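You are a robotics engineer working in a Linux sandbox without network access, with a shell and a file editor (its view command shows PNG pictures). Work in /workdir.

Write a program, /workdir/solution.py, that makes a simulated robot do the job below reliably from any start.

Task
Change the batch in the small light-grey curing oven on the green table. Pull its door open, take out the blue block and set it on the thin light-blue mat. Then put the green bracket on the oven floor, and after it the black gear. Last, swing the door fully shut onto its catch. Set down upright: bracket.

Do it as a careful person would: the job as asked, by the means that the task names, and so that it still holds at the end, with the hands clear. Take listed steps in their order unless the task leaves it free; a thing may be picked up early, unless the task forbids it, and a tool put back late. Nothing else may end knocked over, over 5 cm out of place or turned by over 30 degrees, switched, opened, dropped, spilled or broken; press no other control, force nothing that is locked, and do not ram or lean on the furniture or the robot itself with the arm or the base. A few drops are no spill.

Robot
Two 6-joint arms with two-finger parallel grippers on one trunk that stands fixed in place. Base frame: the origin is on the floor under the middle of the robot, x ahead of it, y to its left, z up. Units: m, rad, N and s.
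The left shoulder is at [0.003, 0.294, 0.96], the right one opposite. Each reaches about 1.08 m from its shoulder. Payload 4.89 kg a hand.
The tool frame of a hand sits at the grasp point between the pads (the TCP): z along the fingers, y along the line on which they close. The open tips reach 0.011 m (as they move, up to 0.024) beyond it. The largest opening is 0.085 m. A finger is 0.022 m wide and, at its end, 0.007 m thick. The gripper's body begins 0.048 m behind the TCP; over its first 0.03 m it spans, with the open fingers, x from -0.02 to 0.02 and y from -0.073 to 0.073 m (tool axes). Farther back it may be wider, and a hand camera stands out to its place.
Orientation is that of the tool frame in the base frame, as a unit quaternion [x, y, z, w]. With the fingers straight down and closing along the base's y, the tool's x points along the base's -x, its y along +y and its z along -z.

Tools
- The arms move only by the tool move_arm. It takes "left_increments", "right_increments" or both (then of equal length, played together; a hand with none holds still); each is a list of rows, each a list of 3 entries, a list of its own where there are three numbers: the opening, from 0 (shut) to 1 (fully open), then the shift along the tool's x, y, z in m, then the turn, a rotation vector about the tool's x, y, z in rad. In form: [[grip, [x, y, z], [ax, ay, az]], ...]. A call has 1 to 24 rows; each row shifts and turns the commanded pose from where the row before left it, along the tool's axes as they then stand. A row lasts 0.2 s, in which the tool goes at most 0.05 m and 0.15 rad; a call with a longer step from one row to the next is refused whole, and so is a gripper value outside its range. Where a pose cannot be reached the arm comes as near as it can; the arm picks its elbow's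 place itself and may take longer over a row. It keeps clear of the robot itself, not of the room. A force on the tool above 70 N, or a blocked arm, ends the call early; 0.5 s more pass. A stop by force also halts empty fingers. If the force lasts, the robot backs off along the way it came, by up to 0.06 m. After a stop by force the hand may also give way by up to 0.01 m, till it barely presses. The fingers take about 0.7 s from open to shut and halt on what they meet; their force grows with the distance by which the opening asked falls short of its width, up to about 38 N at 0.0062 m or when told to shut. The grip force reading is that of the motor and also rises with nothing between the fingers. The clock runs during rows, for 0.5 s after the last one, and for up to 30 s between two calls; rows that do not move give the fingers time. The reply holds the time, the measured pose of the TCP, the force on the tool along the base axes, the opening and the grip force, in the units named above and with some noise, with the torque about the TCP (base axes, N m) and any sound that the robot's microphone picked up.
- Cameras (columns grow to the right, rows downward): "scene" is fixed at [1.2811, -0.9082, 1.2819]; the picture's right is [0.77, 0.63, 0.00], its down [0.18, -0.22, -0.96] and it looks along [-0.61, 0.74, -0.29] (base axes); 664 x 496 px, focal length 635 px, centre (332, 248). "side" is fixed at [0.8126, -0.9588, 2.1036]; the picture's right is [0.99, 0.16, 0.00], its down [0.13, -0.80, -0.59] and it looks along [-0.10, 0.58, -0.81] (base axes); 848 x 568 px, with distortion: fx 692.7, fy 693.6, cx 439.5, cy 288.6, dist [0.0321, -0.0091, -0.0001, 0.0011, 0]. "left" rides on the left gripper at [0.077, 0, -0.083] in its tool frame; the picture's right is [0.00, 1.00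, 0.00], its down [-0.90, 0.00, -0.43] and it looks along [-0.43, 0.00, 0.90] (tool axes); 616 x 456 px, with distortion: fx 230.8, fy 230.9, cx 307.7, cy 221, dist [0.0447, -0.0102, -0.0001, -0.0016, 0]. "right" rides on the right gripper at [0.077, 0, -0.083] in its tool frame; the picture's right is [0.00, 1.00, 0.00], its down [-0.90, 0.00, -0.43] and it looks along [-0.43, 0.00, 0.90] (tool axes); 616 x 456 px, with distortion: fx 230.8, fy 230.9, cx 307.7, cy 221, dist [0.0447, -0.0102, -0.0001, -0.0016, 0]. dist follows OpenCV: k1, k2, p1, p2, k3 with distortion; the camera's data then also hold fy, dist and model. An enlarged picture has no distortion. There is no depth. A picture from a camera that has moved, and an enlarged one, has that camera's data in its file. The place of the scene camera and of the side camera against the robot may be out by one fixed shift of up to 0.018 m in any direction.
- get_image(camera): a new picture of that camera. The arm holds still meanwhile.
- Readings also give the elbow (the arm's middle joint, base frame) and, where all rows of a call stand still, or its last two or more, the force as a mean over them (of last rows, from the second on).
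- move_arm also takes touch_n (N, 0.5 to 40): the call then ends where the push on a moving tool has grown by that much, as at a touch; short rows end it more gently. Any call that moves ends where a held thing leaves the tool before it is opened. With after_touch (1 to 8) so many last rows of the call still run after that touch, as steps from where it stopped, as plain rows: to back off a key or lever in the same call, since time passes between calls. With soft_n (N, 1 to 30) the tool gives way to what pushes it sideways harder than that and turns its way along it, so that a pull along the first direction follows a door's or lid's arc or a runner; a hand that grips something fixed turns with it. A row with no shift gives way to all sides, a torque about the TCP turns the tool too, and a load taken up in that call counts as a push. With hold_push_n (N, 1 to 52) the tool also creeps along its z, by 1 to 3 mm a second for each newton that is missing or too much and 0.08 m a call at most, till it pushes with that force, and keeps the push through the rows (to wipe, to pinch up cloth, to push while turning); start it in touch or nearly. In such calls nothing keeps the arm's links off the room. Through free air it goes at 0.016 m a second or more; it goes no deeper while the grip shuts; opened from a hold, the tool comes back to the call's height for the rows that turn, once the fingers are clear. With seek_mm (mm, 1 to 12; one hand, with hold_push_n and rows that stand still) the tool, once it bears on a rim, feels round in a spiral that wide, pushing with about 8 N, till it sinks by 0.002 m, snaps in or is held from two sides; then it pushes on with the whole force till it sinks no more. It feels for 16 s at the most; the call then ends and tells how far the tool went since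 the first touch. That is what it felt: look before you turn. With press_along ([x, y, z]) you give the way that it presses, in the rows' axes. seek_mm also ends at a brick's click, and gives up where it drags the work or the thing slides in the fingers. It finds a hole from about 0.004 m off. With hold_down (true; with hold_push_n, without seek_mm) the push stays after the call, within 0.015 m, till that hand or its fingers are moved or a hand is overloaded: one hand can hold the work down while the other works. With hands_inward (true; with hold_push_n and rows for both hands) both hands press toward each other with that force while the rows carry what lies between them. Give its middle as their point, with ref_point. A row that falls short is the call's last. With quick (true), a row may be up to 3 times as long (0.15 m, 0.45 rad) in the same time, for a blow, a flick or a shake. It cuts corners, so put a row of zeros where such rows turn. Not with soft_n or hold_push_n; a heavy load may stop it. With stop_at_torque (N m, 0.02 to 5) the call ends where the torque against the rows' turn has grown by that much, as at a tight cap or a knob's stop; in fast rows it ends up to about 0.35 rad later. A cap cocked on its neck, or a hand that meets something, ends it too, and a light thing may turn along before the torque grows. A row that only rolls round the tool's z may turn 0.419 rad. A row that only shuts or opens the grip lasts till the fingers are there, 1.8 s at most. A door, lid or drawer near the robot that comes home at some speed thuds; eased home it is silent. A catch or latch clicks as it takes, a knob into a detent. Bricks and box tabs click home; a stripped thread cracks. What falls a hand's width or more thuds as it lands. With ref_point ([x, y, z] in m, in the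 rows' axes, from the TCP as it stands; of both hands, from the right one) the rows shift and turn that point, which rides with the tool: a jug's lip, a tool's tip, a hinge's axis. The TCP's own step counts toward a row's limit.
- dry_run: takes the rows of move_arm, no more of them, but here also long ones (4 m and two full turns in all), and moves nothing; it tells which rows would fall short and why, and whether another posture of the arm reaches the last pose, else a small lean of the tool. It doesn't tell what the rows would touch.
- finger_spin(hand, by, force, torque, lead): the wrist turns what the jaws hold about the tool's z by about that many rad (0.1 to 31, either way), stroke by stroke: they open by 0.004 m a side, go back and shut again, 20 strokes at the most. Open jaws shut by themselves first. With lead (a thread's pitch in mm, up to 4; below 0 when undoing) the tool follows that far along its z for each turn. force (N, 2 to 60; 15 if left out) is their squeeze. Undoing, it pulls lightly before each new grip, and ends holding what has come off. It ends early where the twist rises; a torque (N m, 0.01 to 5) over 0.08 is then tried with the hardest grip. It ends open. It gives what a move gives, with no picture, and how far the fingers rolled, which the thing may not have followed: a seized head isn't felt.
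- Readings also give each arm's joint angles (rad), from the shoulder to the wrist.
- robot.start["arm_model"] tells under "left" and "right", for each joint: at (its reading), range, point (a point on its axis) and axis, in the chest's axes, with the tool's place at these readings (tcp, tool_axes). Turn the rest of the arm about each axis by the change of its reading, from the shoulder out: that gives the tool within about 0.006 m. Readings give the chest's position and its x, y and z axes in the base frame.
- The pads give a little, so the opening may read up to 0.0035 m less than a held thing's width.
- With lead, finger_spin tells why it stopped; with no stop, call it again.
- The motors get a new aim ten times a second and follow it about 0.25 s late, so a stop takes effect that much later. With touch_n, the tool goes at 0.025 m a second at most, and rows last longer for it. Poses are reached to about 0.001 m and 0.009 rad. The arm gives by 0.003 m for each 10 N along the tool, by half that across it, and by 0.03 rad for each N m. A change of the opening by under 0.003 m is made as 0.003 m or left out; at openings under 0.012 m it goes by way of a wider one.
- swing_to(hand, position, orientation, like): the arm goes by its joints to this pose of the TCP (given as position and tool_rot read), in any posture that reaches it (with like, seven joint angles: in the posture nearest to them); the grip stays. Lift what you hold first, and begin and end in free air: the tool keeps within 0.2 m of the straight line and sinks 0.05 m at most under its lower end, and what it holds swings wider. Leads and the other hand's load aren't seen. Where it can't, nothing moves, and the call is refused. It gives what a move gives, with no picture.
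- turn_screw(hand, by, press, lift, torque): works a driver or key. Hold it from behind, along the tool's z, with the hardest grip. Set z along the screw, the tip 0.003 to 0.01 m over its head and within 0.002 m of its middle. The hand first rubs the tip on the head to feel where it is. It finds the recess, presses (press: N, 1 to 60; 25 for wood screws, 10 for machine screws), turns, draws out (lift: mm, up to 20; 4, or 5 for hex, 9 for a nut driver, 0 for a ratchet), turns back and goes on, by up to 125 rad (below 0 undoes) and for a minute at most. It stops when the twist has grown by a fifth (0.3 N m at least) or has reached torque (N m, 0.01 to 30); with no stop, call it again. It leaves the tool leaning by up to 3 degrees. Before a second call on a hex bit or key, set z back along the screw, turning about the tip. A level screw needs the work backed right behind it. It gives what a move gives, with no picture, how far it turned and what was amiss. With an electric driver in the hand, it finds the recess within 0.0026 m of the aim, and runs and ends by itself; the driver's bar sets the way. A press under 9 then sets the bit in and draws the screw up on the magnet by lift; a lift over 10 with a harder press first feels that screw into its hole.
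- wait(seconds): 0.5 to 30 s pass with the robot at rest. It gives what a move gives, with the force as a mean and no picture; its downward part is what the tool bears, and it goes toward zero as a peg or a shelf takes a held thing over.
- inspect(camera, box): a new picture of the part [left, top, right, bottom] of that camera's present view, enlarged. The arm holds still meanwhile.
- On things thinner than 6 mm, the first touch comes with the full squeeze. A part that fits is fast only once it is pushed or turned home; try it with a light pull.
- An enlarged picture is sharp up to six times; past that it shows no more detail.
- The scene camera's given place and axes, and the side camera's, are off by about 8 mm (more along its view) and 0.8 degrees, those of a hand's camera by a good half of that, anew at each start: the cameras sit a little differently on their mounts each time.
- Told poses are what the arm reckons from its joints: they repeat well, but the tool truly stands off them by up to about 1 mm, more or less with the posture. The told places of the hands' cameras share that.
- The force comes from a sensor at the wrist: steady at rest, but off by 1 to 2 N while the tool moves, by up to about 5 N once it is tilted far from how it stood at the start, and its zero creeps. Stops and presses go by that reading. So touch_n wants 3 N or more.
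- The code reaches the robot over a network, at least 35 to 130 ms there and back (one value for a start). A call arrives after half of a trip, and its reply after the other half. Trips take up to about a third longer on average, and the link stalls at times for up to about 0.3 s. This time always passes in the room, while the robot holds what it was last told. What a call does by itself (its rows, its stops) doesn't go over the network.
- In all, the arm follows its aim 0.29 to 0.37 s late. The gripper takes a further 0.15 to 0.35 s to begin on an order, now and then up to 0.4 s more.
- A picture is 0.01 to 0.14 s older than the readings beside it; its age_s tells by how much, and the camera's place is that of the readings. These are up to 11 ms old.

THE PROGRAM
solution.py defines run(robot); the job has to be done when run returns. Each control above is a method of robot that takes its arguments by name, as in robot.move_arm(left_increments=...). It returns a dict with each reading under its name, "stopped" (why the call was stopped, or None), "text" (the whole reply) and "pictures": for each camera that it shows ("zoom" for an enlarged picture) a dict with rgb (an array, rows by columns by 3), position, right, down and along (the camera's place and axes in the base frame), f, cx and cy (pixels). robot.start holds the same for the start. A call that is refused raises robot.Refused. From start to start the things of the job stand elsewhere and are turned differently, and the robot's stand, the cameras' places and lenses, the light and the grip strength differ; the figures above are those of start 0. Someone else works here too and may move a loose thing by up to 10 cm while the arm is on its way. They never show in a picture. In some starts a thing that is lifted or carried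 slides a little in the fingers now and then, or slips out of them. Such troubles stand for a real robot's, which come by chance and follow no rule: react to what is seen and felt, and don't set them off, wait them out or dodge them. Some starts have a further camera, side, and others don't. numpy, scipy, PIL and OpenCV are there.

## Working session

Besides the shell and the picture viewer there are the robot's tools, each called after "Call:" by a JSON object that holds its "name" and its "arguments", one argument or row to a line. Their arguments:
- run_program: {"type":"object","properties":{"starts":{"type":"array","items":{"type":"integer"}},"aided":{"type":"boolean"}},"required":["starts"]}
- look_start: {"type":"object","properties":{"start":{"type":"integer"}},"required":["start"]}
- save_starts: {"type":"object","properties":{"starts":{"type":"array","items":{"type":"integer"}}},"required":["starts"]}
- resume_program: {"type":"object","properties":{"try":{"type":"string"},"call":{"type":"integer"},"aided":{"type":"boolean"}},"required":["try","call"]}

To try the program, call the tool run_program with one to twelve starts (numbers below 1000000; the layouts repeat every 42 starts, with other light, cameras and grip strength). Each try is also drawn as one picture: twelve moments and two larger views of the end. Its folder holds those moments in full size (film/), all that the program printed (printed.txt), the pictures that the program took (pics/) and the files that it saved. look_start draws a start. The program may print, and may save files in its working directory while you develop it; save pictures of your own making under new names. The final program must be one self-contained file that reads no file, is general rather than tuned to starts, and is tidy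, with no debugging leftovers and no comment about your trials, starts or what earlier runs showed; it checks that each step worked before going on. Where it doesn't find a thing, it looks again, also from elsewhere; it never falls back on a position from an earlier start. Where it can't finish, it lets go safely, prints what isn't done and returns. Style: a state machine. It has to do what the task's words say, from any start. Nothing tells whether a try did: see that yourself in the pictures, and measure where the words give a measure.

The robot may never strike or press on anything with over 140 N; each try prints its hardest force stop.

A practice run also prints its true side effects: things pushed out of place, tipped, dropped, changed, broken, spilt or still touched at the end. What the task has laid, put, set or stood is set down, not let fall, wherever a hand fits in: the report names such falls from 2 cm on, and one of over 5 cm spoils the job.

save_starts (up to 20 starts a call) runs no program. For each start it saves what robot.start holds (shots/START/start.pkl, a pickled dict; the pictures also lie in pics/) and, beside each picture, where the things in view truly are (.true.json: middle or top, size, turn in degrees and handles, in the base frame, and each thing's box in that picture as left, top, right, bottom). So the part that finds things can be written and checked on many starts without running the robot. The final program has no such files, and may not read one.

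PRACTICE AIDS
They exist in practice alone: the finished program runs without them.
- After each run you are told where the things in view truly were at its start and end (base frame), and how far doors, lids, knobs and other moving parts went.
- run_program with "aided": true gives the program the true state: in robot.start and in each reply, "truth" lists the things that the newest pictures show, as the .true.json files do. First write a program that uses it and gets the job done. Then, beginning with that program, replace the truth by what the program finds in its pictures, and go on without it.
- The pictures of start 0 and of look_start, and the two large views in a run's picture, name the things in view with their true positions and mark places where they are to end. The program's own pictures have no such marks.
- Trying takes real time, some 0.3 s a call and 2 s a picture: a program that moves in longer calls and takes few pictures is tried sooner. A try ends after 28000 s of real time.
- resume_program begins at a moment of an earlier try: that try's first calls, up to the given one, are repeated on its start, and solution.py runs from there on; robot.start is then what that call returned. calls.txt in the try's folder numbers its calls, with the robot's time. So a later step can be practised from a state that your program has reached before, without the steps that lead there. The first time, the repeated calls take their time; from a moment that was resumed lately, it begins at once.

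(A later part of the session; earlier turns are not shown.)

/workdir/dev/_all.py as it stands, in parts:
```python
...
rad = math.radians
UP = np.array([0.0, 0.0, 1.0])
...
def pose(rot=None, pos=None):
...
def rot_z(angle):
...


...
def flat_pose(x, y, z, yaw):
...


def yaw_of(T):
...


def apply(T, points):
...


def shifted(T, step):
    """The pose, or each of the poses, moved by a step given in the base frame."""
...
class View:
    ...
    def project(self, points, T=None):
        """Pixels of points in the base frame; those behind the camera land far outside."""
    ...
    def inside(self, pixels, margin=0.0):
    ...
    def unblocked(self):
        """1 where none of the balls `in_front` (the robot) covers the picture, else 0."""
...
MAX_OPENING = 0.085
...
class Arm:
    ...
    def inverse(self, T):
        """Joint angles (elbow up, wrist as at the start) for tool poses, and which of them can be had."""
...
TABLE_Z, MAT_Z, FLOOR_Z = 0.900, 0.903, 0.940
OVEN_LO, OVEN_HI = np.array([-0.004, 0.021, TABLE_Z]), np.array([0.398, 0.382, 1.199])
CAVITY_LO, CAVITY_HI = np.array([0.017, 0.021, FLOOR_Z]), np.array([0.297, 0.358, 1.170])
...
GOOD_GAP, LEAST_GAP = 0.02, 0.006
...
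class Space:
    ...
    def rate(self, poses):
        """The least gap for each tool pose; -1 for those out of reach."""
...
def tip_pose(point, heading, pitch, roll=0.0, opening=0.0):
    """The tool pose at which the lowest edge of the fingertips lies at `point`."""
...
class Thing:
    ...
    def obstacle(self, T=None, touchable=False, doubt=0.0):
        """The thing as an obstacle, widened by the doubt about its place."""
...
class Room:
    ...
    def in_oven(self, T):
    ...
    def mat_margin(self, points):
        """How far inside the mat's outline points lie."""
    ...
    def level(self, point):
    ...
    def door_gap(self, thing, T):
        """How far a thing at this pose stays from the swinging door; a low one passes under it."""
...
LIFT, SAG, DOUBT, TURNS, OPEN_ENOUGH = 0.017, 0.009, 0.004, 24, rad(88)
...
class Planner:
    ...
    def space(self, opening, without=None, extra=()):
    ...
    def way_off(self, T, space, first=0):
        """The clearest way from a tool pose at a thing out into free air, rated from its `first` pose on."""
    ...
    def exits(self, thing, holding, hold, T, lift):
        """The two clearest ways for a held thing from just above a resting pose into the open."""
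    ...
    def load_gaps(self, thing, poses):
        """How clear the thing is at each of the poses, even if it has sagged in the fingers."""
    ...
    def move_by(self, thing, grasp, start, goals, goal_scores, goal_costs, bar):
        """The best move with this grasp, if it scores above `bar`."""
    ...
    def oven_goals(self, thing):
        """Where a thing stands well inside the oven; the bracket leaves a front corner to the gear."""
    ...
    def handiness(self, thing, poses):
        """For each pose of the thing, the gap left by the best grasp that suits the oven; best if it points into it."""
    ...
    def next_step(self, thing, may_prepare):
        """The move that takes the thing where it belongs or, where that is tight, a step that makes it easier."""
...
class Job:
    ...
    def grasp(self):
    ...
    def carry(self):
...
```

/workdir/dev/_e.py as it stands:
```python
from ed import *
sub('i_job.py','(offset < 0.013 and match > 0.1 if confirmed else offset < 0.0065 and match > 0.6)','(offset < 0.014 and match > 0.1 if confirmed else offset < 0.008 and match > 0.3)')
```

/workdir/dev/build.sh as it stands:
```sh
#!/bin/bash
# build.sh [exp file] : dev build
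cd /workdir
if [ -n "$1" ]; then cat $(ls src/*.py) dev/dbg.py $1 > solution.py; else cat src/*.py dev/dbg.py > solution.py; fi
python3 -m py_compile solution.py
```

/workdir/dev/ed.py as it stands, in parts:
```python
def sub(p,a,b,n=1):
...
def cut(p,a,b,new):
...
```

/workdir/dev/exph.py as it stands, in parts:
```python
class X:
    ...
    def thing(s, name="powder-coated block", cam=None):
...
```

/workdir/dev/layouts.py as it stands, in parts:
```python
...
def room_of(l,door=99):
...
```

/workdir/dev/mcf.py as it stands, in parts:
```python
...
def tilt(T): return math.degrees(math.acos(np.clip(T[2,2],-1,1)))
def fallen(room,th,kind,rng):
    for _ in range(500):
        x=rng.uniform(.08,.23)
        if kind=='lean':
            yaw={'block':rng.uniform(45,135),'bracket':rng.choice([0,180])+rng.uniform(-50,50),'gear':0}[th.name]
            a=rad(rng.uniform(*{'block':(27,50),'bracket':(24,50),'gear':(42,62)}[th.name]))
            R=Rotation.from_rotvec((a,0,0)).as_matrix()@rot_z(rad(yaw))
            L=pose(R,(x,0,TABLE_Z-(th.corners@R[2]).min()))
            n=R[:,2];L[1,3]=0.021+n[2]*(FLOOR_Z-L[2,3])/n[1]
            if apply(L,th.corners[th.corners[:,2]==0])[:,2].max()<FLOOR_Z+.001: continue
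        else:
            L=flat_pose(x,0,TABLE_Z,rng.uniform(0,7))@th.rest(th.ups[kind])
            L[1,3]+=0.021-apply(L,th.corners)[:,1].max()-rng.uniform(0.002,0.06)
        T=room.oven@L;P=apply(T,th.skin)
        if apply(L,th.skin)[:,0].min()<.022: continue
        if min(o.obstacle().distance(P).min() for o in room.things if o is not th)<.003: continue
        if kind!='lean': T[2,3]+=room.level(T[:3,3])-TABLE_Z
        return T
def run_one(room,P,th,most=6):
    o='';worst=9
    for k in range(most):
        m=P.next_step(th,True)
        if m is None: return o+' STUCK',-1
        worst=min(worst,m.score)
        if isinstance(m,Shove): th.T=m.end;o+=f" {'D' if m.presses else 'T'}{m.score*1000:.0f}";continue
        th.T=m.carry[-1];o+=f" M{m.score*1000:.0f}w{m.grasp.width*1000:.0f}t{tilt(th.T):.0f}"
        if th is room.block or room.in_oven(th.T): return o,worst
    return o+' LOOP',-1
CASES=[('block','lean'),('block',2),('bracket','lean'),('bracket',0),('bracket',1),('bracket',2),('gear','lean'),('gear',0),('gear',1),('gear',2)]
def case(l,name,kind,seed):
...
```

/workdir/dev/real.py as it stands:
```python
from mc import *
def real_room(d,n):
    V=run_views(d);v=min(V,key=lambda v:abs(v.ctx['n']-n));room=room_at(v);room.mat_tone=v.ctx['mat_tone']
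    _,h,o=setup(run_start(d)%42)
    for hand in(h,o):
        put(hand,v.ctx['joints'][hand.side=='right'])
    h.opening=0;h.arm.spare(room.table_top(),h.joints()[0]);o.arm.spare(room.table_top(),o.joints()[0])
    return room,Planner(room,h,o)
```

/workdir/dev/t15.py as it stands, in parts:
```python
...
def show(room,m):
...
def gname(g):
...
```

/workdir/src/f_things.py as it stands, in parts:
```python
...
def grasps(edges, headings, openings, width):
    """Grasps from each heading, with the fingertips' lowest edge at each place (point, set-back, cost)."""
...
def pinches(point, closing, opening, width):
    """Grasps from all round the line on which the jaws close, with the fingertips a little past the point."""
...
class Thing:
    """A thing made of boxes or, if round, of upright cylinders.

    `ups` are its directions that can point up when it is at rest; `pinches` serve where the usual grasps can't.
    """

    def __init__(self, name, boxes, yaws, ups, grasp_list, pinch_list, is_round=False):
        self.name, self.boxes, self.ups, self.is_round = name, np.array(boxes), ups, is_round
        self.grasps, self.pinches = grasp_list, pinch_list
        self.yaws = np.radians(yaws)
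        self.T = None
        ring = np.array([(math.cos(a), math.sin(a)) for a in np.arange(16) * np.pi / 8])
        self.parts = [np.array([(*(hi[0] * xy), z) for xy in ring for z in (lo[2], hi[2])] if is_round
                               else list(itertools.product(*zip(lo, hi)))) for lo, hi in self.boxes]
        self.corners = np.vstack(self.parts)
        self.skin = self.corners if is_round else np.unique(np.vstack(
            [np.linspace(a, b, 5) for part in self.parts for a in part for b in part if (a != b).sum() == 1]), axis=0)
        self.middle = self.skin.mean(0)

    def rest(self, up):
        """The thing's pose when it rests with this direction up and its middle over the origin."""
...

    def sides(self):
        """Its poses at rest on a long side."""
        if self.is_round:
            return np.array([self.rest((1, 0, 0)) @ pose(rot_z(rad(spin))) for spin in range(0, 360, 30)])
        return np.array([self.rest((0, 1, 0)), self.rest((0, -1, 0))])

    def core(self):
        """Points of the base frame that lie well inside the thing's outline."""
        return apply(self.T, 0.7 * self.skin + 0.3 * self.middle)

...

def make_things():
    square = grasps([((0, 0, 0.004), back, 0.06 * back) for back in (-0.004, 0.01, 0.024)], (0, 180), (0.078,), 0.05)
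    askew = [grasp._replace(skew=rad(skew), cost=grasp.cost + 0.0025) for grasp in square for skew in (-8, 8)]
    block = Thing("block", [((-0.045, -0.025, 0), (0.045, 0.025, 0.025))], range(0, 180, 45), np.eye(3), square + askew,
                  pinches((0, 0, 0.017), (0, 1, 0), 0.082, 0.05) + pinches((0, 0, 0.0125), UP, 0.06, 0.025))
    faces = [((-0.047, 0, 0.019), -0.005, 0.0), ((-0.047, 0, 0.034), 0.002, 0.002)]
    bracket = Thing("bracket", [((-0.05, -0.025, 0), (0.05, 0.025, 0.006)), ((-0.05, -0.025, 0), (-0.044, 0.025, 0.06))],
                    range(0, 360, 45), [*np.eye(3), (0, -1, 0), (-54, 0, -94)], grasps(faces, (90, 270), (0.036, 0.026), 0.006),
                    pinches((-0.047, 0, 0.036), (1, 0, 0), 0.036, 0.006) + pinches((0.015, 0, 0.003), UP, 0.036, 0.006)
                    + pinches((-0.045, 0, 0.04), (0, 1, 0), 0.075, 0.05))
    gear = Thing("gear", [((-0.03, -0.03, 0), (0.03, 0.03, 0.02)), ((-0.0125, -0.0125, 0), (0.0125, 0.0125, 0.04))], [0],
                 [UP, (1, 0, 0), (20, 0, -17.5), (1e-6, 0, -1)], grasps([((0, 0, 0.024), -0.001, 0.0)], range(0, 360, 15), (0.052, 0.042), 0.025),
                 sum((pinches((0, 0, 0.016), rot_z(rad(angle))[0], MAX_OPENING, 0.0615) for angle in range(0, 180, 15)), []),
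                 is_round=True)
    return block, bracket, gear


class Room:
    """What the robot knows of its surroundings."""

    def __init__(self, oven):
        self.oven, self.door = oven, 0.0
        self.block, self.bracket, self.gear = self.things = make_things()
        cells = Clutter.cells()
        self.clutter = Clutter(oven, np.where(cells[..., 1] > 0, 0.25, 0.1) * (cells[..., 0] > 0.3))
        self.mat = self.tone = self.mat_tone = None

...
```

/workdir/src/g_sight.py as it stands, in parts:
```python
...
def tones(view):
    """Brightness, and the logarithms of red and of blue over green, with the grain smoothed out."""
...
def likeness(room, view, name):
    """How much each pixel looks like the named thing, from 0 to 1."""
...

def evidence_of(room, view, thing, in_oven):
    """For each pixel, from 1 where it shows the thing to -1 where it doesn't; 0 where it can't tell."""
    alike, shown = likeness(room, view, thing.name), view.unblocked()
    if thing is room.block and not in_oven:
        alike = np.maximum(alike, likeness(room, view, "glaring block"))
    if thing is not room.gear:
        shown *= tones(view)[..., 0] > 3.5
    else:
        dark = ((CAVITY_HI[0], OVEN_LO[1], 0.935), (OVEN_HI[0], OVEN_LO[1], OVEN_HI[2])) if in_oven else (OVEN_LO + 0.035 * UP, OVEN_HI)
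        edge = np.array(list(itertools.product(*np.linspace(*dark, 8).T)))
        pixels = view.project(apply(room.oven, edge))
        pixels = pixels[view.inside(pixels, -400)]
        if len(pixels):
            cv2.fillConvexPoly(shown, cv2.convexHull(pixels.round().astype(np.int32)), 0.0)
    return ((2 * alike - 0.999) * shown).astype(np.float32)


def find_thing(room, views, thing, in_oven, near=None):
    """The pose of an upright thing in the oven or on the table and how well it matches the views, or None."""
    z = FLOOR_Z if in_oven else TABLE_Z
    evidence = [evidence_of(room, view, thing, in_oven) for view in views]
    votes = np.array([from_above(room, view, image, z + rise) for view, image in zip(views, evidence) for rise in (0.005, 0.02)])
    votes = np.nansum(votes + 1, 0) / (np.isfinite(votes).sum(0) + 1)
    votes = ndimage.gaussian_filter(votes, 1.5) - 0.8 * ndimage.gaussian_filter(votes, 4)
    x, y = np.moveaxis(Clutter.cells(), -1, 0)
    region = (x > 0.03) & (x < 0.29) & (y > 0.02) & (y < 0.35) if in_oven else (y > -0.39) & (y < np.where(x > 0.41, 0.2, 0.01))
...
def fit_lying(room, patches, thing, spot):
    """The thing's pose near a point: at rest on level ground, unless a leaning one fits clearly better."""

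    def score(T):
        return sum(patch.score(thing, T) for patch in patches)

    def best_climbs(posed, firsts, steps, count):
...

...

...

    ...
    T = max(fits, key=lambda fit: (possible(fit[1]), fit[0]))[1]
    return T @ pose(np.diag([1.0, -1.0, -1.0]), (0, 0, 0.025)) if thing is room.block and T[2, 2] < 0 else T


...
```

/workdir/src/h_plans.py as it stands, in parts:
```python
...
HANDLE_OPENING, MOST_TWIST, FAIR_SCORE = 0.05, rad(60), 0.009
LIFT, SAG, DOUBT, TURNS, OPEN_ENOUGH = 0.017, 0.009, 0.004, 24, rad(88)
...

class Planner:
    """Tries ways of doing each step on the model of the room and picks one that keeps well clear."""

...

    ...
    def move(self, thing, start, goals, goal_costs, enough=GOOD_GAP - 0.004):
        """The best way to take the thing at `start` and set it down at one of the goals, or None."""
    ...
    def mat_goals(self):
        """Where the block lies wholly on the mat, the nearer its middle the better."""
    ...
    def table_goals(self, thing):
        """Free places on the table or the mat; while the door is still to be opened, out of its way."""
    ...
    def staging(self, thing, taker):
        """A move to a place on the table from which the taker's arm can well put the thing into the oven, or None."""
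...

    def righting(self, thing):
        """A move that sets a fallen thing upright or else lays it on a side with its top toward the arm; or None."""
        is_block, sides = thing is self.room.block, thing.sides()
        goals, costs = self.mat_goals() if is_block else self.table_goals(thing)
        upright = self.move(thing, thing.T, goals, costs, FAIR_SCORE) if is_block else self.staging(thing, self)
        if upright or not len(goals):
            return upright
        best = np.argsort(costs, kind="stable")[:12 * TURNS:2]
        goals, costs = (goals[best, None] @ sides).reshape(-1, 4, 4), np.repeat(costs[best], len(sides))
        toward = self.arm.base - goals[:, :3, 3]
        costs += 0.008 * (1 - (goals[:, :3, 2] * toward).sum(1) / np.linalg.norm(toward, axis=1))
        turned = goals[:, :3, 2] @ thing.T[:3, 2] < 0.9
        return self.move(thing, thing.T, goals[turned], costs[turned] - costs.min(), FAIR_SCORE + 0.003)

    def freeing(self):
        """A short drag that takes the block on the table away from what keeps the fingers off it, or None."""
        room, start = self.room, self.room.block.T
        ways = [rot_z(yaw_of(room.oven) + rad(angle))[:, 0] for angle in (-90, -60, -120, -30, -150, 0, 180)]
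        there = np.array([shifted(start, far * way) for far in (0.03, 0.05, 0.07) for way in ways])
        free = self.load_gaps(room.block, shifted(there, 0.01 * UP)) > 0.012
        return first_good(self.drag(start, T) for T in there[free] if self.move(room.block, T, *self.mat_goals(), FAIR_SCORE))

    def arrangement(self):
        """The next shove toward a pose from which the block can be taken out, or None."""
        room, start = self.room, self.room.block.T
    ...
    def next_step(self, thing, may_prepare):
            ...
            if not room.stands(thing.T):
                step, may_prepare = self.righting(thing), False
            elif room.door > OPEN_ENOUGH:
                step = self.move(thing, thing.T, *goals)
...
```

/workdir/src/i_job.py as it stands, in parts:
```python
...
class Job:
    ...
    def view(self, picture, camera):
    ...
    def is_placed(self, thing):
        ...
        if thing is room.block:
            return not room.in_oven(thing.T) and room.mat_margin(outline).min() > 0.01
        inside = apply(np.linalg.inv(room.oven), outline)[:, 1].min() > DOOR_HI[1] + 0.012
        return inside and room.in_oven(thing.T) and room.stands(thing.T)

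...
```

```bash
cd /workdir/dev; cat > t47.py <<'E'
from real import *
import sys
for l,x,y,a in ((26,.15,.29,48),(33,.22,.31,174),(38,.10,.25,46)):
  room,P=room_of(l,103);b=room.block
  b.T=room.oven@flat_pose(x,y,FLOOR_Z,rad(a))
  print(l,'bases',[apply(np.linalg.inv(room.oven),h.arm.base).round(2) for h in (P.hand,P.other)])
  heading=yaw_of(room.oven)
  near=np.sign((P.arm.base-b.T[:3,3])@b.T[:3,:3])
  sp=P.space(0.0,b,[b.obstacle(b.T,True)])
  for x,y in ((0.035,0.015),):
   for roll in (0,180):
    for pitch in (17,21,28,39):
      print(roll,pitch,' '.join(f"{h}:"+why(sp,shifted(tip_pose(rot_z(heading+rad(h))@(-0.008*math.sin(rad(pitch)),0,0),heading+rad(h),rad(pitch),rad(roll)),apply(b.T,(x*near[0],y*near[1],.033)))).split('[')[0] for h in (70,80,85,90,95,100,110)))
E
python3 t47.py
```

```text
26 bases [array([-0.05, -0.86,  0.96]), array([ 0.79, -0.86,  0.96])]
0 17 70:IK q2=0.00 q5=3.02 80:IK q2=0.00 q5=3.09 85:IK q2=0.00 q5=3.13 90:IK q2=0.00 q5=-3.12 95:IK q2=0.00 q5=-3.09 100:IK q2=0.00 q5=-3.06 110:IK q2=0.00
0 21 70:IK q2=0.00 80:IK q2=0.00 q5=3.08 85:IK q2=0.00 q5=3.12 90:IK q2=0.00 q5=-3.12 95:IK q2=0.00 q5=-3.08 100:IK q2=0.00 q5=-3.04 110:IK q2=0.00
0 28 70:IK q2=0.00 80:IK q2=0.00 q5=3.07 85:IK q2=0.00 q5=3.12 90:IK q2=0.00 q5=-3.11 95:IK q2=0.00 q5=-3.06 100:IK q2=0.00 110:IK q2=0.00
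0 39 70:IK q2=0.00 80:IK q2=0.00 q5=3.05 85:IK q2=0.00 q5=3.11 90:IK q2=0.00 q5=-3.10 95:IK q2=0.00 q5=-3.04 100:IK q2=0.00 110:IK q2=0.00
180 17 70:IK q2=0.00 80:IK q2=0.00 85:IK q2=0.00 90:IK q2=0.00 95:IK q2=0.00 100:IK q2=0.00 110:IK q2=0.00
180 21 70:IK q2=0.00 80:IK q2=0.00 85:IK q2=0.00 90:IK q2=0.00 95:IK q2=0.00 100:IK q2=0.00 110:IK q2=0.00
180 28 70:IK q2=0.00 80:IK q2=0.00 85:IK q2=0.00 90:IK q2=0.00 95:IK q2=0.00 100:IK q2=0.00 110:IK q2=0.00
180 39 70:IK q2=0.00 80:IK q2=0.00 85:IK q2=0.00 90:IK q2=0.00 95:IK q2=0.00 100:IK q2=0.00 110:IK q2=0.00
33 bases [array([ 0.06, -0.72,  0.96]), array([-0.54, -0.13,  0.96])]
0 17 70:IK q5=-3.10 80:IK q5=3.11 85:IK q5=3.08 90:IK q5=3.04 95:-31:floor/wrist 100:-32:floor/wrist 110:-36:floor/wrist
0 21 70:IK q5=-3.10 80:IK q5=3.10 85:IK q5=3.06 90:-19:floor/wrist 95:-18:floor/wrist 100:-17:floor/wrist 110:-26:walls/tool
0 28 70:IK q5=-3.08 80:IK q5=3.09 85:IK q5=3.04 90:-12:walls/fore 95:-13:walls/fore 100:-18:walls/fore 110:-32:walls/fore
0 39 70:IK q5=-3.07 80:IK q5=3.08 85:-44:walls/tool 90:-44:walls/tool 95:-44:walls/tool 100:-44:walls/tool 110:-44:walls/tool
180 17 70:-44:floor/wrist 80:-36:floor/wrist 85:-33:floor/wrist 90:-31:floor/wrist 95:-31:floor/wrist 100:-32:floor/wrist 110:-36:floor/wrist
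180 21 70:-25:floor/wrist 80:-22:floor/wrist 85:-20:floor/wrist 90:-19:floor/wrist 95:-18:floor/wrist 100:-17:floor/wrist 110:-26:walls/tool
180 28 70:-17:door/upper 80:-2:walls/fore 85:-9:walls/fore 90:-12:walls/fore 95:-13:walls/fore 100:-18:walls/fore 110:-32:walls/fore
180 39 70:-44:walls/tool 80:-44:walls/tool 85:-44:walls/tool 90:-44:walls/tool 95:-44:walls/tool 100:-44:walls/tool 110:-44:walls/tool
38 bases [array([ 0.05, -0.86,  0.96]), array([ 0.89, -0.86,  0.96])]
0 17 70:-45:door/tool 80:IK q5=3.04 85:IK q5=3.07 90:IK q5=3.11 95:IK q5=3.14 100:IK q5=-3.11 110:IK q5=-3.04
0 21 70:-45:door/tool 80:-44:door/fore 85:IK q5=3.06 90:IK q5=3.10 95:IK q5=3.14 100:IK q5=-3.10 110:-44:door/fore
0 28 70:-45:door/tool 80:-45:door/fore 85:IK q5=3.03 90:IK q5=3.09 95:IK q5=3.14 100:IK q5=-3.09 110:-45:door/fore
0 39 70:-45:door/fore 80:-45:door/fore 85:-43:door/fore 90:IK q5=3.07 95:IK q5=3.14 100:IK q5=-3.07 110:IK q2=0.00
180 17 70:-45:door/tool 80:-43:door/fore 85:-44:door/fore 90:-45:door/fore 95:-43:door/fore 100:-45:door/fore 110:-42:door/fore
180 21 70:-45:door/tool 80:-44:door/fore 85:-43:door/fore 90:-45:door/fore 95:-43:door/fore 100:-45:door/fore 110:-44:door/fore
180 28 70:-45:door/tool 80:-45:door/fore 85:-43:door/fore 90:-45:door/fore 95:-43:door/fore 100:-45:door/fore 110:-45:door/fore
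180 39 70:-45:door/fore 80:-45:door/fore 85:-43:door/fore 90:-45:door/fore 95:-43:door/fore 100:-45:door/fore 110:IK q2=0.00
```

```bash
cd /workdir/dev; cat t44.py; python3 - <<'E'
from ed import *
cut('g_sight.py','def evidence_of(','def find_thing(','''def beside(room, view, lo, hi):
    """1 for the pixels that look past a box of the oven's frame, else 0."""
    mask = np.ones(view.rgb.shape[:2], np.float32)
    pixels = view.project(apply(room.oven, list(itertools.product(*np.linspace(lo, hi, 8).T))))
    pixels = pixels[view.inside(pixels, -400)]
    if len(pixels):
        cv2.fillConvexPoly(mask, cv2.convexHull(pixels.round().astype(np.int32)), 0.0)
    return mask


def evidence_of(room, view, thing, in_oven):
    """For each pixel, from 1 where it shows the thing to -1 where it doesn't; 0 where it can't tell."""
    alike, shown = likeness(room, view, thing.name), view.unblocked()
    if thing is room.block:
        alike = np.maximum(alike, likeness(room, view, "glaring block") * beside(room, view, OVEN_LO, OVEN_HI))
    if thing is not room.gear:
        shown *= tones(view)[..., 0] > 3.5
    elif in_oven:
        shown *= beside(room, view, (CAVITY_HI[0], OVEN_LO[1], 0.935), (OVEN_HI[0], OVEN_LO[1], OVEN_HI[2]))
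    else:
        shown *= beside(room, view, OVEN_LO + 0.035 * UP, OVEN_HI)
    return ((2 * alike - 0.999) * shown).astype(np.float32)


''')
cut('h_plans.py','    def righting(','    def freeing(','''    def righting(self, thing):
        """A move that sets a fallen thing upright, or else lays it on a side with its top toward the arm; or None."""
        upright = self.staging(thing, self)
        goals, costs = self.table_goals(thing)
        if upright or not len(goals):
            return upright
        best = np.argsort(costs, kind="stable")[:12 * TURNS]
        goals, costs = on_sides(thing, goals[best], costs[best])
        toward = self.arm.base - goals[:, :3, 3]
        costs += 0.008 * (1 - (goals[:, :3, 2] * toward).sum(1) / np.linalg.norm(toward, axis=1))
        turned = goals[:, :3, 2] @ thing.T[:3, 2] < 0.9
        return self.move(thing, thing.T, goals[turned], costs[turned] - costs.min(), FAIR_SCORE + 0.003)

    def laying(self):
        """A move that lays the fallen block flat on the mat, or else on its side beyond the door's sweep; or None."""
        block = self.room.block
        flat = self.move(block, block.T, *self.mat_goals(), FAIR_SCORE)
        if flat:
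            return flat
        goals, costs = on_sides(block, *self.mat_goals())
        beyond = [self.room.door_gap(block, T) > 0.025 for T in goals]
        return self.move(block, block.T, goals[beyond], costs[beyond], FAIR_SCORE)

''')
sub('h_plans.py','''                step, may_prepare = self.righting(thing), False
''','''                step, may_prepare = self.laying() if thing is room.block else self.righting(thing), False
''')
sub('h_plans.py','''class Planner:''','''def on_sides(thing, goals, costs):
    """The goals, and their costs, for the thing lying on a side at every other one of the upright goals."""
    sides = thing.sides()
    return (goals[::2, None] @ sides).reshape(-1, 4, 4), np.repeat(costs[::2], len(sides))


class Planner:''')
sub('i_job.py','''            return not room.in_oven(thing.T) and room.mat_margin(outline).min() > 0.01
''','''            return not room.in_oven(thing.T) and room.mat_margin(outline).min() > 0.01 and room.door_gap(thing, thing.T) > 0.012
''')
sub('/workdir/dev/mcf.py',"('gear',2)]","('gear',2),('block',1),('block',0),('gear',3)]")
E
(python3 mcf.py 1 3 0 10 11 > o1.txt & python3 t44.py 031_start21 031_start4 031_start5 > o2.txt; wait); cut -c1-400 o1.txt; cut -c1-200 o2.txt
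```

```text
from lib import *
import time
# general fits on all 'round' view groups
def dbg(thing,fits,possible):
    top=max(f[0] for f in fits);seen={}
    for k,(s,T) in enumerate(fits):
        key=("g" if k<8 else "r")+str(round(math.degrees(math.acos(np.clip(T[2,2],-1,1)))/10)*10)+("" if possible(T) else "x")
        seen[key]=max(seen.get(key,-9),s/top)
    F.append(" ".join(f"{k}:{v:.2f}" for k,v in sorted(seen.items(),key=lambda kv:-kv[1])[:4]))
F=[];S.debug_fits=dbg
def groups(d):
    V=run_views(d);G=[];last=-9
    for v in V:
        if v.tag=='round':
            if v.ctx['n']-last>6 or len(G[-1])==4: G.append([])
            G[-1].append(v);last=v.ctx['n']
    return G
if __name__=='__main__':
  for d in sys.argv[1:]:
    for g in groups(d):
        v=g[-1];room=room_at(v);room.mat_tone=v.ctx['mat_tone'];th=getattr(room,v.ctx['thing'])
        t=all_truth(g).get(TN[th.name]);F.clear();t0=time.time()
        f=find_lying(room,g,th,th.T)
        if f is None: print(d,v.ctx['n'],th.name,None);continue
        T=f[0];c=apply(T,(th.corners.min(0)+th.corners.max(0))/2)
        print(d[:3],d[9:],v.ctx['n'],th.name,f"tilt {math.degrees(math.acos(np.clip(T[2,2],-1,1))):.0f}/{t and t['tilt']} q={f[1]:.2f}",t and ((c-t['centre'])*1000).round(),'|'.join(F),f'{time.time()-t0:.0f}s')
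0 block lean stuck 0 / 14 3s 
10 block 1 stuck 10 / 14 4s 2r(0.11,-0.08,-125) STUCK 0s | 8r(0.22,-0.04,-106) STUCK 0s | 11r(0.09,-0.05,68) M4w25t90 0s | 14l(0.18,-0.04,57) M3w25t90 0s | 17r(0.20,-0.06,63) STUCK 0s | 20r(0.20,-0.01,23) STUCK 0s | 23r(0.18,-0.01,22) STUCK 0s | 26l(0.08,0.00,18) STUCK 0s | 29r(0.13,-0.08,94) M4w25t90 0s | 32l(0.11,-0.05,-37) STUCK 0s | 35l(0.15,-0.08,113) STUCK 0s | 38l(0.17,-0.05,-45) STUCK 0s |
11 block 0 stuck 7 / 14 4s 0r(0.20,-0.03,-121) STUCK 0s | 3l(0.13,0.01,90) STUCK 0s | 9r(0.17,-0.06,-23) M2w50t0 0s | 12r(0.11,-0.06,-21) STUCK 0s | 15r(0.18,-0.05,-118) STUCK 0s | 24r(0.21,-0.07,-45) STUCK 0s | 33r(0.22,-0.04,-155) STUCK 0s | 36l(0.11,-0.01,28) M2w25t90 0s | 39l(0.14,-0.02,-128) STUCK 0s
031 21 130 block tilt 0/3 q=0.94 [-2.  0.  1.] r0:1.00 g10:0.96 g170:0.96 g10x:0.95 1s
031 21 172 block tilt 0/3 q=0.94 [-1.  1.  1.] r0:1.00 g170:0.95 g10x:0.95 g10:0.95 1s
031 21 184 block tilt 0/3 q=0.91 [-1.  1.  1.] r0:1.00 g170:0.96 g10:0.96 g170x:0.96 1s
031 21 226 block tilt 0/3 q=0.94 [-2.  1.  1.] r0:1.00 g170:0.96 g10:0.96 g160x:0.90 1s
031 21 280 bracket tilt 90/87 q=0.99 [ 1.  0. -2.] r90:1.00 g100x:1.00 r150:0.98 g70x:0.97|r90:1.00 g90:0.96 r150:0.58 r90x:0.57 3s
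031 21 358 gear tilt 0/0 q=0.92 [-0. -0.  0.] r0:1.00 g170x:0.93 g180x:0.93 g130x:0.90 1s
031 21 389 gear tilt 180/167 q=0.90 [ 3. -0.  1.] r180:1.00 r130:0.99 g150x:0.94 g170:0.94 1s
031 21 421 gear tilt 131/90 q=0.87 [10.  0. -7.] r130:1.00 r180:0.95 g130:0.93 g140:0.92 1s
031 21 447 gear tilt 90/90 q=0.85 [-2. -1.  0.] r90:1.00 r130:0.98 g80:0.96 g90:0.96 1s
031 4 112 block tilt 90/90 q=0.97 [-0. -1.  0.] r90:1.00 g90:0.93 r0x:0.52 1s
031 4 144 block tilt 90/90 q=0.99 [-0. -2.  0.] r90:1.00 g90:0.93 g140:0.85 g30:0.84 1s
031 4 181 bracket tilt 0/0 q=0.96 [-0. -2.  0.] g150x:1.00 g160x:1.00 g50x:0.99 g140x:0.99|r0:1.00 g0:0.94 g110x:0.68 r90:0.66 2s
031 4 241 gear tilt 131/130 q=0.89 [ 1. -1. -0.] r130:1.00 g140x:0.93 r0:0.93 r180:0.89 1s
031 4 272 gear tilt 90/90 q=0.91 [-2. -3.  0.] r90:1.00 g90:0.96 r130:0.91 r180:0.84 1s
031 4 343 gear tilt 15/0 q=0.64 [-62.  50.  17.] g20:1.00 g30:0.98 g10:0.95 r90:0.95|g40:1.00 r90:0.93 r130:0.92 g80:0.90|r180x:29.15 r90x:19.16 r130x:17.90 r0x:16.74 3s
031 5 89 block tilt 27/28 q=0.97 [ 1.  1. -2.] g30:1.00 g150:1.00 g60:0.96 g120:0.96 1s
031 5 145 bracket tilt 35/36 q=0.97 [-0.  1. -1.] g40:1.00 g30:1.00 g150x:0.85 g140x:0.85 1s
031 5 228 gear tilt 131/137 q=0.95 [-4.  0.  2.] r130:1.00 r180:0.97 g130:0.95 g140:0.95 1s
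031 5 254 gear tilt 131/136 q=0.87 [-4.  0.  3.] r130:1.00 g150:0.97 r180:0.97 r90:0.92 1s
031 5 278 gear tilt 131/136 q=0.78 [-0. -8.  3.] r130:1.00 r180:0.96 g130:0.96 r0:0.90|g110x:1.00 g100x:0.95 g60x:0.51 r90x:0.35|g60x:1.00 r90x:0.81 r130:0.14 r0:0.06 3s
031 5 299 gear tilt 131/136 q=0.88 [-5. -2.  3.] r130:1.00 r180:0.95 g130:0.95 g140:0.94 1s
031 5 325 gear tilt 131/136 q=0.87 [-4.  1.  3.] r130:1.00 g150:0.98 r180:0.97 r90:0.93 1s
031 5 351 gear tilt 131/136 q=0.76 [-1. -8.  3.] r130:1.00 r180:0.96 g130:0.96 g140:0.95|g110x:1.00 g100x:0.96 g60x:0.54 r90x:0.34 2s
031 5 382 gear tilt 131/130 q=0.91 [-1.  0. -0.] r130:1.00 g130:0.93 g100x:0.90 r0:0.85 1s
031 5 412 gear tilt 90/90 q=0.92 [-1.  0.  1.] r90:1.00 g90:0.96 r130:0.86 r180:0.80 1s
```

```bash
cd /workdir/dev; cat > t48.py <<'E'
from mcf import *
for l in (2,8,17,20,26,32,35,38):
    room,P,th=case(l,'block',1,1)
    g,c=on_sides(th,*P.mat_goals());b=np.array([room.door_gap(th,T)>.025 for T in g])
    free=P.load_gaps(th,shifted(g,.01*UP))
    print(l,'mat',loc(room,room.mat),'goals',len(g),b.sum(),'free',(b&(free>.012)).sum(),'maxgap',max(room.door_gap(th,T) for T in g).round(3),'any side',show(room,P.move(th,th.T,g,c)))
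E
python3 t48.py
```

```text
Traceback (most recent call last):
  File "/workdir/dev/t48.py", line 6, in <module>
    print(l,'mat',loc(room,room.mat),'goals',len(g),b.sum(),'free',(b&(free>.012)).sum(),'maxgap',max(room.door_gap(th,T) for T in g).round(3),'any side',show(room,P.move(th,th.T,g,c)))
                                                                                                  ^^^^^^^^^^^^^^^^^^^^^^^^^^^^^^^^^^^^^^^^^
AttributeError: 'float' object has no attribute 'round'
```

```bash
cd /workdir/dev; sed -i 's/max(room.door_gap(th,T) for T in g).round(3)/round(max(room.door_gap(th,T) for T in g),3)/' t48.py; python3 t48.py
```

```text
2 mat (0.11,-0.18,-180) goals 840 0 free 0 maxgap -0.03 any side 18mm p90 h120 z0.945 (0.12,-0.19,-150)
8 mat (0.07,-0.18,-180) goals 840 0 free 0 maxgap -0.051 any side 18mm p75u h150 z0.945 (0.08,-0.17,-30)
17 mat (0.16,-0.18,-180) goals 840 0 free 0 maxgap -0.006 any side 18mm p90 h-60 z0.945 (0.15,-0.17,30)
20 mat (0.23,-0.18,-180) goals 840 14 free 0 maxgap 0.045 any side 17mm p75u h30 z0.945 (0.22,-0.17,30)
26 mat (0.15,-0.18,86) goals 888 0 free 0 maxgap 0.024 any side NONE
32 mat (0.13,-0.20,87) goals 768 0 free 0 maxgap 0.006 any side 18mm p75u h120 z0.982 (0.14,-0.19,-60)
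35 mat (0.12,-0.17,75) goals 912 0 free 0 maxgap -0.004 any side 18mm p60u h120 z0.945 (0.11,-0.18,120)
38 mat (0.22,-0.17,-72) goals 888 36 free 0 maxgap 0.052 any side 18mm p60u h120 z0.945 (0.23,-0.16,-60)
```

```bash
cd /workdir/dev; python3 - <<'E'
from ed import *
cut('h_plans.py','def on_sides(','class Planner:','')
cut('h_plans.py','    def righting(','    def freeing(','''    def righting(self, thing):
        """A move that sets a fallen thing upright or else turns it halfway, with its top toward the arm; or None."""
        is_block, rests = thing is self.room.block, np.array([thing.rest(up) for up in thing.halfway])
        goals, costs = self.mat_goals() if is_block else self.table_goals(thing)
        upright = self.move(thing, thing.T, goals, costs, FAIR_SCORE) if is_block else self.staging(thing, self)
        if upright or not len(goals):
            return upright
        best = np.argsort(costs, kind="stable")[:12 * TURNS:2]
        goals, costs = (goals[best, None] @ rests).reshape(-1, 4, 4), np.repeat(costs[best], len(rests))
        toward = self.arm.base - goals[:, :3, 3]
        costs += 0.008 * (1 - (goals[:, :3, 2] * toward).sum(1) / np.linalg.norm(toward, axis=1))
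        turned = (goals[:, :3, 2] @ thing.T[:3, 2] < 0.9) | (goals[:, 2, :3] @ thing.T[2, :3] < 0.9)
        return self.move(thing, thing.T, goals[turned], costs[turned] - costs.min(), FAIR_SCORE + 0.003)

''')
sub('h_plans.py','self.laying() if thing is room.block else self.righting(thing), False','self.righting(thing), False')
cut('f_things.py','    def sides(self):','    def core(','')
sub('f_things.py','''    `ups` are its directions that can point up when it is at rest; `pinches` serve where the usual grasps can't.
    """

    def __init__(self, name, boxes, yaws, ups, grasp_list, pinch_list, is_round=False):
        self.name, self.boxes, self.ups, self.is_round = name, np.array(boxes), ups, is_round
        self.grasps, self.pinches = grasp_list, pinch_list
        self.yaws = np.radians(yaws)
''','''    `ups` are its directions that can point up when it is at rest, `halfway` those from which it can be set upright.
    `pinches` serve where the usual grasps can't.
    """

    def __init__(self, name, boxes, yaws, ups, halfway, grasp_list, pinch_list, is_round=False):
        self.name, self.boxes, self.is_round = name, np.array(boxes), is_round
        self.yaws, self.ups, self.halfway = np.radians(yaws), ups, halfway
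        self.grasps, self.pinches = grasp_list, pinch_list
''')
cut('f_things.py','def make_things():','class Room:','''def make_block():
    square = grasps([((0, 0, 0.004), back, 0.06 * back) for back in (-0.004, 0.01, 0.024)], (0, 180), (0.078,), 0.05)
    askew = [grasp._replace(skew=rad(skew), cost=grasp.cost + 0.0025) for grasp in square for skew in (-8, 8)]
    return Thing("block", [((-0.045, -0.025, 0), (0.045, 0.025, 0.025))], yaws=range(0, 180, 45),
                 ups=np.eye(3), halfway=[(1, 0, 0), (-1, 0, 0)], grasp_list=square + askew,
                 pinch_list=pinches((0, 0, 0.017), (0, 1, 0), 0.082, 0.05) + pinches((0, 0, 0.0125), UP, 0.06, 0.025))


def make_bracket():
    foot, leg = ((-0.05, -0.025, 0), (0.05, 0.025, 0.006)), ((-0.05, -0.025, 0), (-0.044, 0.025, 0.06))
    faces = [((-0.047, 0, 0.019), -0.005, 0.0), ((-0.047, 0, 0.034), 0.002, 0.002)]
    return Thing("bracket", [foot, leg], yaws=range(0, 360, 45),
                 ups=[*np.eye(3), (0, -1, 0), (-54, 0, -94)], halfway=[(0, 1, 0), (0, -1, 0)],
                 grasp_list=grasps(faces, (90, 270), (0.036, 0.026), 0.006),
                 pinch_list=(pinches((-0.047, 0, 0.036), (1, 0, 0), 0.036, 0.006) + pinches((0.015, 0, 0.003), UP, 0.036, 0.006)
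                             + pinches((-0.045, 0, 0.04), (0, 1, 0), 0.075, 0.05)))


def make_gear():
    disc, hub = ((-0.03, -0.03, 0), (0.03, 0.03, 0.02)), ((-0.0125, -0.0125, 0), (0.0125, 0.0125, 0.04))
    spokes = [rot_z(rad(angle))[0] for angle in range(0, 360, 15)]
    return Thing("gear", [disc, hub], yaws=[0], is_round=True,
                 ups=[UP, (1, 0, 0), (20, 0, -17.5), (1e-6, 0, -1)], halfway=spokes[::2],
                 grasp_list=grasps([((0, 0, 0.024), -0.001, 0.0)], range(0, 360, 15), (0.052, 0.042), 0.025),
                 pinch_list=[grasp for spoke in spokes[:12] for grasp in pinches((0, 0, 0.016), spoke, MAX_OPENING, 0.0615)])


''')
sub('f_things.py','self.things = make_things()','self.things = make_block(), make_bracket(), make_gear()')
sub('g_sight.py','''    return T @ pose(np.diag([1.0, -1.0, -1.0]), (0, 0, 0.025)) if thing is room.block and T[2, 2] < 0 else T
''','''    face_down = thing is room.block and T[:3, 2] @ (UP - 0.2 * room.oven[:3, 1]) < 0
    return T @ pose(np.diag([1.0, -1.0, -1.0]), (0, 0, 0.025)) if face_down else T
''')
sub('/workdir/dev/mcf.py',"        if th is room.block or room.in_oven(th.T): return o,worst","        if th is room.block and tilt(th.T)<1 or room.in_oven(th.T): return o,worst")
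sub('/workdir/dev/mcf.py',"        return T\n","        return T@pose(np.diag([1.,-1,-1]),(0,0,.025)) if th is room.block and T[:3,2]@(UP-.2*room.oven[:3,1])<0 else T\n")
E
grep -n make_things *.py | grep -v "^sol_\|^_all" | head; (python3 mcf.py 1 2 0 10 11 1 > o1.txt & python3 mcf.py 2 3 2 3 4 5 6 7 8 9 12 > o2.txt; wait); cut -c1-500 o1.txt; cut -c1-400 o2.txt
```

```text
Still running in the background as job /tmp/bash_jobs.1000/ee2a3421fd2d (pid 4988).
```

```bash
cat /tmp/bash_jobs.1000/ee2a3421fd2d/stdout /tmp/bash_jobs.1000/ee2a3421fd2d/stderr
```

```text
0 block lean stuck 0 / 21 5s 
1 block 2 stuck 0 / 21 6s 
10 block 1 stuck 3 / 21 8s 3l(0.11,-0.04,90) STUCK 0s | 13r(0.08,-0.03,61) STUCK 0s | 39l(0.13,-0.02,-128) STUCK 0s
11 block 0 stuck 1 / 21 5s 26l(0.09,-0.01,18) STUCK 0s
2 bracket lean stuck 0 / 14 46s 
3 bracket 0 stuck 2 / 14 57s 29r(0.21,0.01,85) STUCK 4s | 35l(0.22,-0.05,-59) STUCK 4s | 38l(0.18,-0.05,-9) M3w6t90 M18w6t0 M12w6t0 5s
4 bracket 1 stuck 0 / 14 51s 
5 bracket 2 stuck 1 / 14 36s 7r(0.20,-0.01,-173) M2w6t0 M11w6t0 M11w6t0 5s | 28l(0.19,-0.06,140) M19w6t0 M19w6t0 M19w6t0 M19w6t0 M19w6t0 M19w6t0 LOOP 14s
6 gear lean stuck 0 / 14 121s 
7 gear 0 stuck 0 / 14 32s 
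8 gear 1 stuck 0 / 14 135s 
9 gear 2 stuck 0 / 14 151s 26l(0.16,-0.03,-157) M2w62t90 M20w25t0 M17w25t0 4s
12 gear 3 stuck 0 / 14 138s 
```

```bash
cd /workdir/dev; cat > t49.py <<'E'
from mcf import *
room,P,th=case(28,'bracket',2,2)
print('block',loc(room,room.block.T),'gear',loc(room,room.gear.T),'base',apply(np.linalg.inv(room.oven),P.arm.base).round(2))
for k in range(4):
    print(loc(room,th.T),'direct',show(room,P.move(th,th.T,*P.oven_goals(th))),'handy',P.handiness(th,th.T[None]).round(3))
    m=P.next_step(th,True);th.T=m.carry[-1]
print(show(room,P.next_step(th,False)))
E
python3 t49.py
```

```text
block (0.08,-0.18,180) gear (0.33,-0.24,166) base [ 0.15 -0.86  0.96]
(0.19,-0.06,140) direct NONE handy [0.03]
(0.38,-0.13,135) direct NONE handy [0.03]
(0.34,-0.13,150) direct NONE handy [0.03]
(0.38,-0.13,150) direct NONE handy [0.03]
18mm p30 h120 z0.957 (0.11,0.16,120)
```

```bash
cd /workdir/dev; cat > t49.py <<'E'
from mcf import *
room,P,th=case(28,'bracket',2,2)
th.T=room.oven@flat_pose(.38,-.13,TABLE_Z,rad(150));print(room.level(th.T[:3,3]))
th.T[2,3]=room.level(th.T[:3,3])
goals,costs=P.oven_goals(th)
gs=np.minimum(P.load_gaps(th,shifted(goals,.01*UP)),GOOD_GAP)-costs;print('goals',len(goals),(gs>.006).sum())
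k=gs>.006;goals,costs,gs=goals[k],costs[k],gs[k]
for g in th.grasps:
    if g.opening<.03 or g.cost>.001: continue
    s=P.space(g.opening,th,[th.obstacle(th.T,True)]).rate((th.T@g.hold)[None])[0]
    if s<.006: continue
    around=P.space(g.opening,th,[th.obstacle(th.T,True,DOUBT)]);hold=P.space(g.width,th)
    ex=P.exits(th,hold,g.hold,th.T,LIFT)
    pl=goals@g.hold;r=P.space(g.opening,th).rate(pl);inw=pl[:,:3,2]@room.oven[:3,1]>.5*np.hypot(pl[:,0,2],pl[:,1,2])
    print(gname(g),round(s,3),'in',round(P.way_off(th.T@g.hold,around).score,3),'exits',[round(float(e.score),3) for e in ex],'places',((r>.006)&inw).sum(),'q5',P.arm.inverse(th.T@g.hold)[0][0,5].round(2),show(room,P.move_by(th,g,th.T,goals,gs,costs,0.)))
E
python3 t49.py
```

```text
0.9
goals 734 518
h90p70 0.019 in 0.02 exits [0.025] places 0 q5 -0.29 NONE
h90p70u 0.019 in 0.02 exits [0.025] places 0 q5 2.86 NONE
h90p80 0.019 in 0.02 exits [0.025] places 0 q5 -0.32 NONE
h90p80u 0.019 in 0.02 exits [0.025] places 0 q5 2.83 NONE
h-90p28 0.01 in 0.01 exits [0.014] places 2 q5 2.91 NONE
h-90p33 0.012 in 0.012 exits [0.022] places 5 q5 2.88 NONE
h-90p39 0.016 in 0.016 exits [0.025] places 5 q5 2.85 NONE
h-90p45 0.016 in 0.016 exits [0.025] places 0 q5 2.83 NONE
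h-90p52 0.017 in 0.017 exits [0.025] places 0 q5 2.81 NONE
h-90p52u 0.009 in 0.009 exits [0.023] places 0 q5 -0.33 NONE
h-90p60 0.018 in 0.018 exits [0.025] places 0 q5 2.8 NONE
h-90p60u 0.018 in 0.018 exits [0.025] places 0 q5 -0.35 NONE
h-90p70 0.019 in 0.02 exits [0.025] places 0 q5 2.79 NONE
h-90p70u 0.019 in 0.02 exits [0.025] places 0 q5 -0.35 NONE
h-90p80 0.019 in 0.02 exits [0.025] places 0 q5 2.8 NONE
h-90p80u 0.019 in 0.02 exits [0.025] places 0 q5 -0.34 NONE
```

```bash
cd /workdir; dev/build.sh dev/exp_drop.py && echo built
```

```text
built
```

Call:
{"name": "run_program", "arguments": {
  "starts": [3,4,14],
  "aided": true
}}

```text
start 3: the program ran to its end; ended at 913 s after 534 calls; force stops 0; side effects: none; picture: runs/032_start3/film.png
truly, at the start (base frame, m): curing oven door middle [0.929, 0.318, 1.049], turned to 0.0 degrees (shut 0.0, open 105.0); powder-coated block middle [1.031, 0.293, 0.952], turned 166.0 degrees; repair mat middle [0.743, 0.267, 0.901], turned -171.0 degrees; freshly painted bracket middle [0.713, -0.097, 0.93], turned -172.0 degrees; greasy gear middle [0.664, 0.007, 0.92], turned 35.0 degrees
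truly, at the end (base frame, m): curing oven door middle [0.929, 0.318, 1.049], turned to 0.0 degrees (shut 0.0, open 105.0); powder-coated block middle [0.746, 0.292, 0.915], turned -165.0 degrees; repair mat middle [0.726, 0.263, 0.901], turned -172.0 degrees; freshly painted bracket middle [1.033, 0.285, 0.97], turned -164.0 degrees; greasy gear middle [0.993, 0.363, 0.96], turned -73.0 degrees; strap buckle middle [0.722, 0.193, 0.909], turned -164.0 degrees; curing oven dial middle [0.93, 0.12, 1.03], turned to -0.0 degrees (shut 0.0, open 270.0)
truly, parts that move: curing oven door turns from 0 (shut) to 105 (open) degrees: 0 at the start, 0 to 102.3 on the way, 0 at the end; curing oven dial turns from 0 (shut) to 270 (open) degrees: -0 at the start, -0 to -0 on the way, -0 at the end; glue gun switch turns from 0 (shut) to 50 (open) degrees: -0 at the start, -0 to -0 on the way, -0 at the end; glue gun trigger slides from 0 (shut) to 3 (open) mm: -0 at the start, -0 to -0 on the way, -0 at the end; assembly table left top drawer slides from 0 (shut) to 383 (open) mm: 0 at the start, 0 to 0 on the way, 0 at the end; glue stick slides from 0 (shut) to 45 (open) mm: 0 at the start, 0 to 0 on the way, 0 at the end; assembly table left second drawer slides from 0 (shut) to 383 (open) mm: 0 at the start, 0 to 0 on the way, 0 at the end; assembly table left third drawer slides from 0 (shut) to 383 (open) mm: 0 at the start, 0 to 0 on the way, 0 at the end
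Trouble: stopped in row 1 (left hand): the held thing left the tool; the commanded pose is now the measured one
Trouble: test drop
Trouble: test drop
Done: the block is on the mat, the bracket and the gear are in the oven, and its door is shut.

start 4: the program ran to its end; ended at 674 s after 398 calls; force stops 0; side effects: none; picture: runs/032_start4/film.png
truly, at the start (base frame, m): curing oven door middle [0.644, 0.034, 1.049], turned to 0.0 degrees (shut 0.0, open 105.0); powder-coated block middle [0.76, 0.247, 0.952], turned -87.0 degrees; repair mat middle [0.589, -0.158, 0.901], turned -117.0 degrees; freshly painted bracket middle [0.73, -0.462, 0.93], turned 143.0 degrees; floor of the curing oven top [0.757, 0.134, 0.94], turned -45.0 degrees; greasy gear middle [0.838, -0.449, 0.92], turned -104.0 degrees; strap buckle middle [0.644, -0.202, 0.909], turned -109.0 degrees; curing oven dial middle [0.785, -0.106, 1.03], turned to -0.0 degrees (shut 0.0, open 270.0)
truly, at the end (base frame, m): curing oven door middle [0.644, 0.034, 1.049], turned to 0.0 degrees (shut 0.0, open 105.0); powder-coated block middle [0.577, -0.142, 0.915], turned -30.0 degrees; repair mat middle [0.589, -0.158, 0.901], turned -117.0 degrees; freshly painted bracket middle [0.687, 0.138, 0.97], turned 1.0 degrees; floor of the curing oven top [0.757, 0.134, 0.94], turned -45.0 degrees; greasy gear middle [0.728, 0.071, 0.96], turned 86.0 degrees; curing oven dial middle [0.785, -0.106, 1.03], turned to -0.0 degrees (shut 0.0, open 270.0); strap buckle middle [0.644, -0.203, 0.909], turned -109.0 degrees
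truly, parts that move: curing oven door turns from 0 (shut) to 105 (open) degrees: 0 at the start, 0 to 101.9 on the way, 0 at the end; curing oven dial turns from 0 (shut) to 270 (open) degrees: -0 at the start, -0 to -0 on the way, -0 at the end; glue gun switch turns from 0 (shut) to 50 (open) degrees: -0 at the start, -0 to -0 on the way, -0 at the end; glue gun trigger slides from 0 (shut) to 3 (open) mm: -0 at the start, -0 to -0 on the way, -0 at the end; glue stick slides from 0 (shut) to 45 (open) mm: 0 at the start, 0 to 0 on the way, 0 at the end; assembly table left top drawer slides from 0 (shut) to 383 (open) mm: 0 at the start, 0 to 0 on the way, 0 at the end; assembly table left second drawer slides from 0 (shut) to 383 (open) mm: 0 at the start, 0 to 0 on the way, 0 at the end; assembly table left third drawer slides from 0 (shut) to 383 (open) mm: 0 at the start, 0 to 0 on the way, 0 at the end
Trouble: test drop
Trouble: test drop
Trouble: test drop
Done: the block is on the mat, the bracket and the gear are in the oven, and its door is shut.

start 14: the program ran to its end; ended at 832 s after 466 calls; force stops 0; side effects: none; picture: runs/032_start14/film.png
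truly, at the start (base frame, m): curing oven door middle [0.574, 0.812, 1.049], turned to 0.0 degrees (shut 0.0, open 105.0); repair mat middle [0.502, 0.615, 0.901], turned 135.0 degrees; freshly painted bracket middle [0.831, 0.251, 0.93], turned -120.0 degrees; greasy gear middle [0.6, 0.448, 0.92], turned 1.0 degrees
truly, at the end (base frame, m): curing oven door middle [0.574, 0.812, 1.049], turned to 0.0 degrees (shut 0.0, open 105.0); powder-coated block middle [0.522, 0.629, 0.915], turned 60.0 degrees; repair mat middle [0.502, 0.615, 0.901], turned 135.0 degrees; freshly painted bracket middle [0.617, 0.916, 0.97], turned 0.0 degrees; floor of the curing oven top [0.686, 0.912, 0.94], turned -45.0 degrees; greasy gear middle [0.656, 0.846, 0.96], turned 155.0 degrees; curing oven dial middle [0.714, 0.672, 1.03], turned to -0.0 degrees (shut 0.0, open 270.0); strap buckle middle [0.443, 0.577, 0.909], turned 143.0 degrees
truly, parts that move: curing oven door turns from 0 (shut) to 105 (open) degrees: 0 at the start, 0 to 102.2 on the way, 0 at the end; curing oven dial turns from 0 (shut) to 270 (open) degrees: -0 at the start, -0 to -0 on the way, -0 at the end; glue gun switch turns from 0 (shut) to 50 (open) degrees: -0 at the start, -0 to -0 on the way, -0 at the end; glue gun trigger slides from 0 (shut) to 3 (open) mm: -0 at the start, -0 to -0 on the way, -0 at the end; glue stick slides from 0 (shut) to 45 (open) mm: 0 at the start, 0 to 0 on the way, 0 at the end; heat gun switch turns from 0 (shut) to 50 (open) degrees: -0 at the start, -0 to -0 on the way, -0 at the end; assembly table left top drawer slides from 0 (shut) to 383 (open) mm: 0 at the start, 0 to 0 on the way, 0 at the end; assembly table left second drawer slides from 0 (shut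) to 383 (open) mm: 0 at the start, 0 to 0 on the way, 0 at the end
Trouble: test drop
Trouble: test drop
Trouble: test drop
Trouble: stopped in row 20 (left hand): the held thing left the tool; the commanded pose is now the measured one
Trouble: stopped in row 5 (left hand): the held thing left the tool; the commanded pose is now the measured one
Done: the block is on the mat, the bracket and the gear are in the oven, and its door is shut.
```

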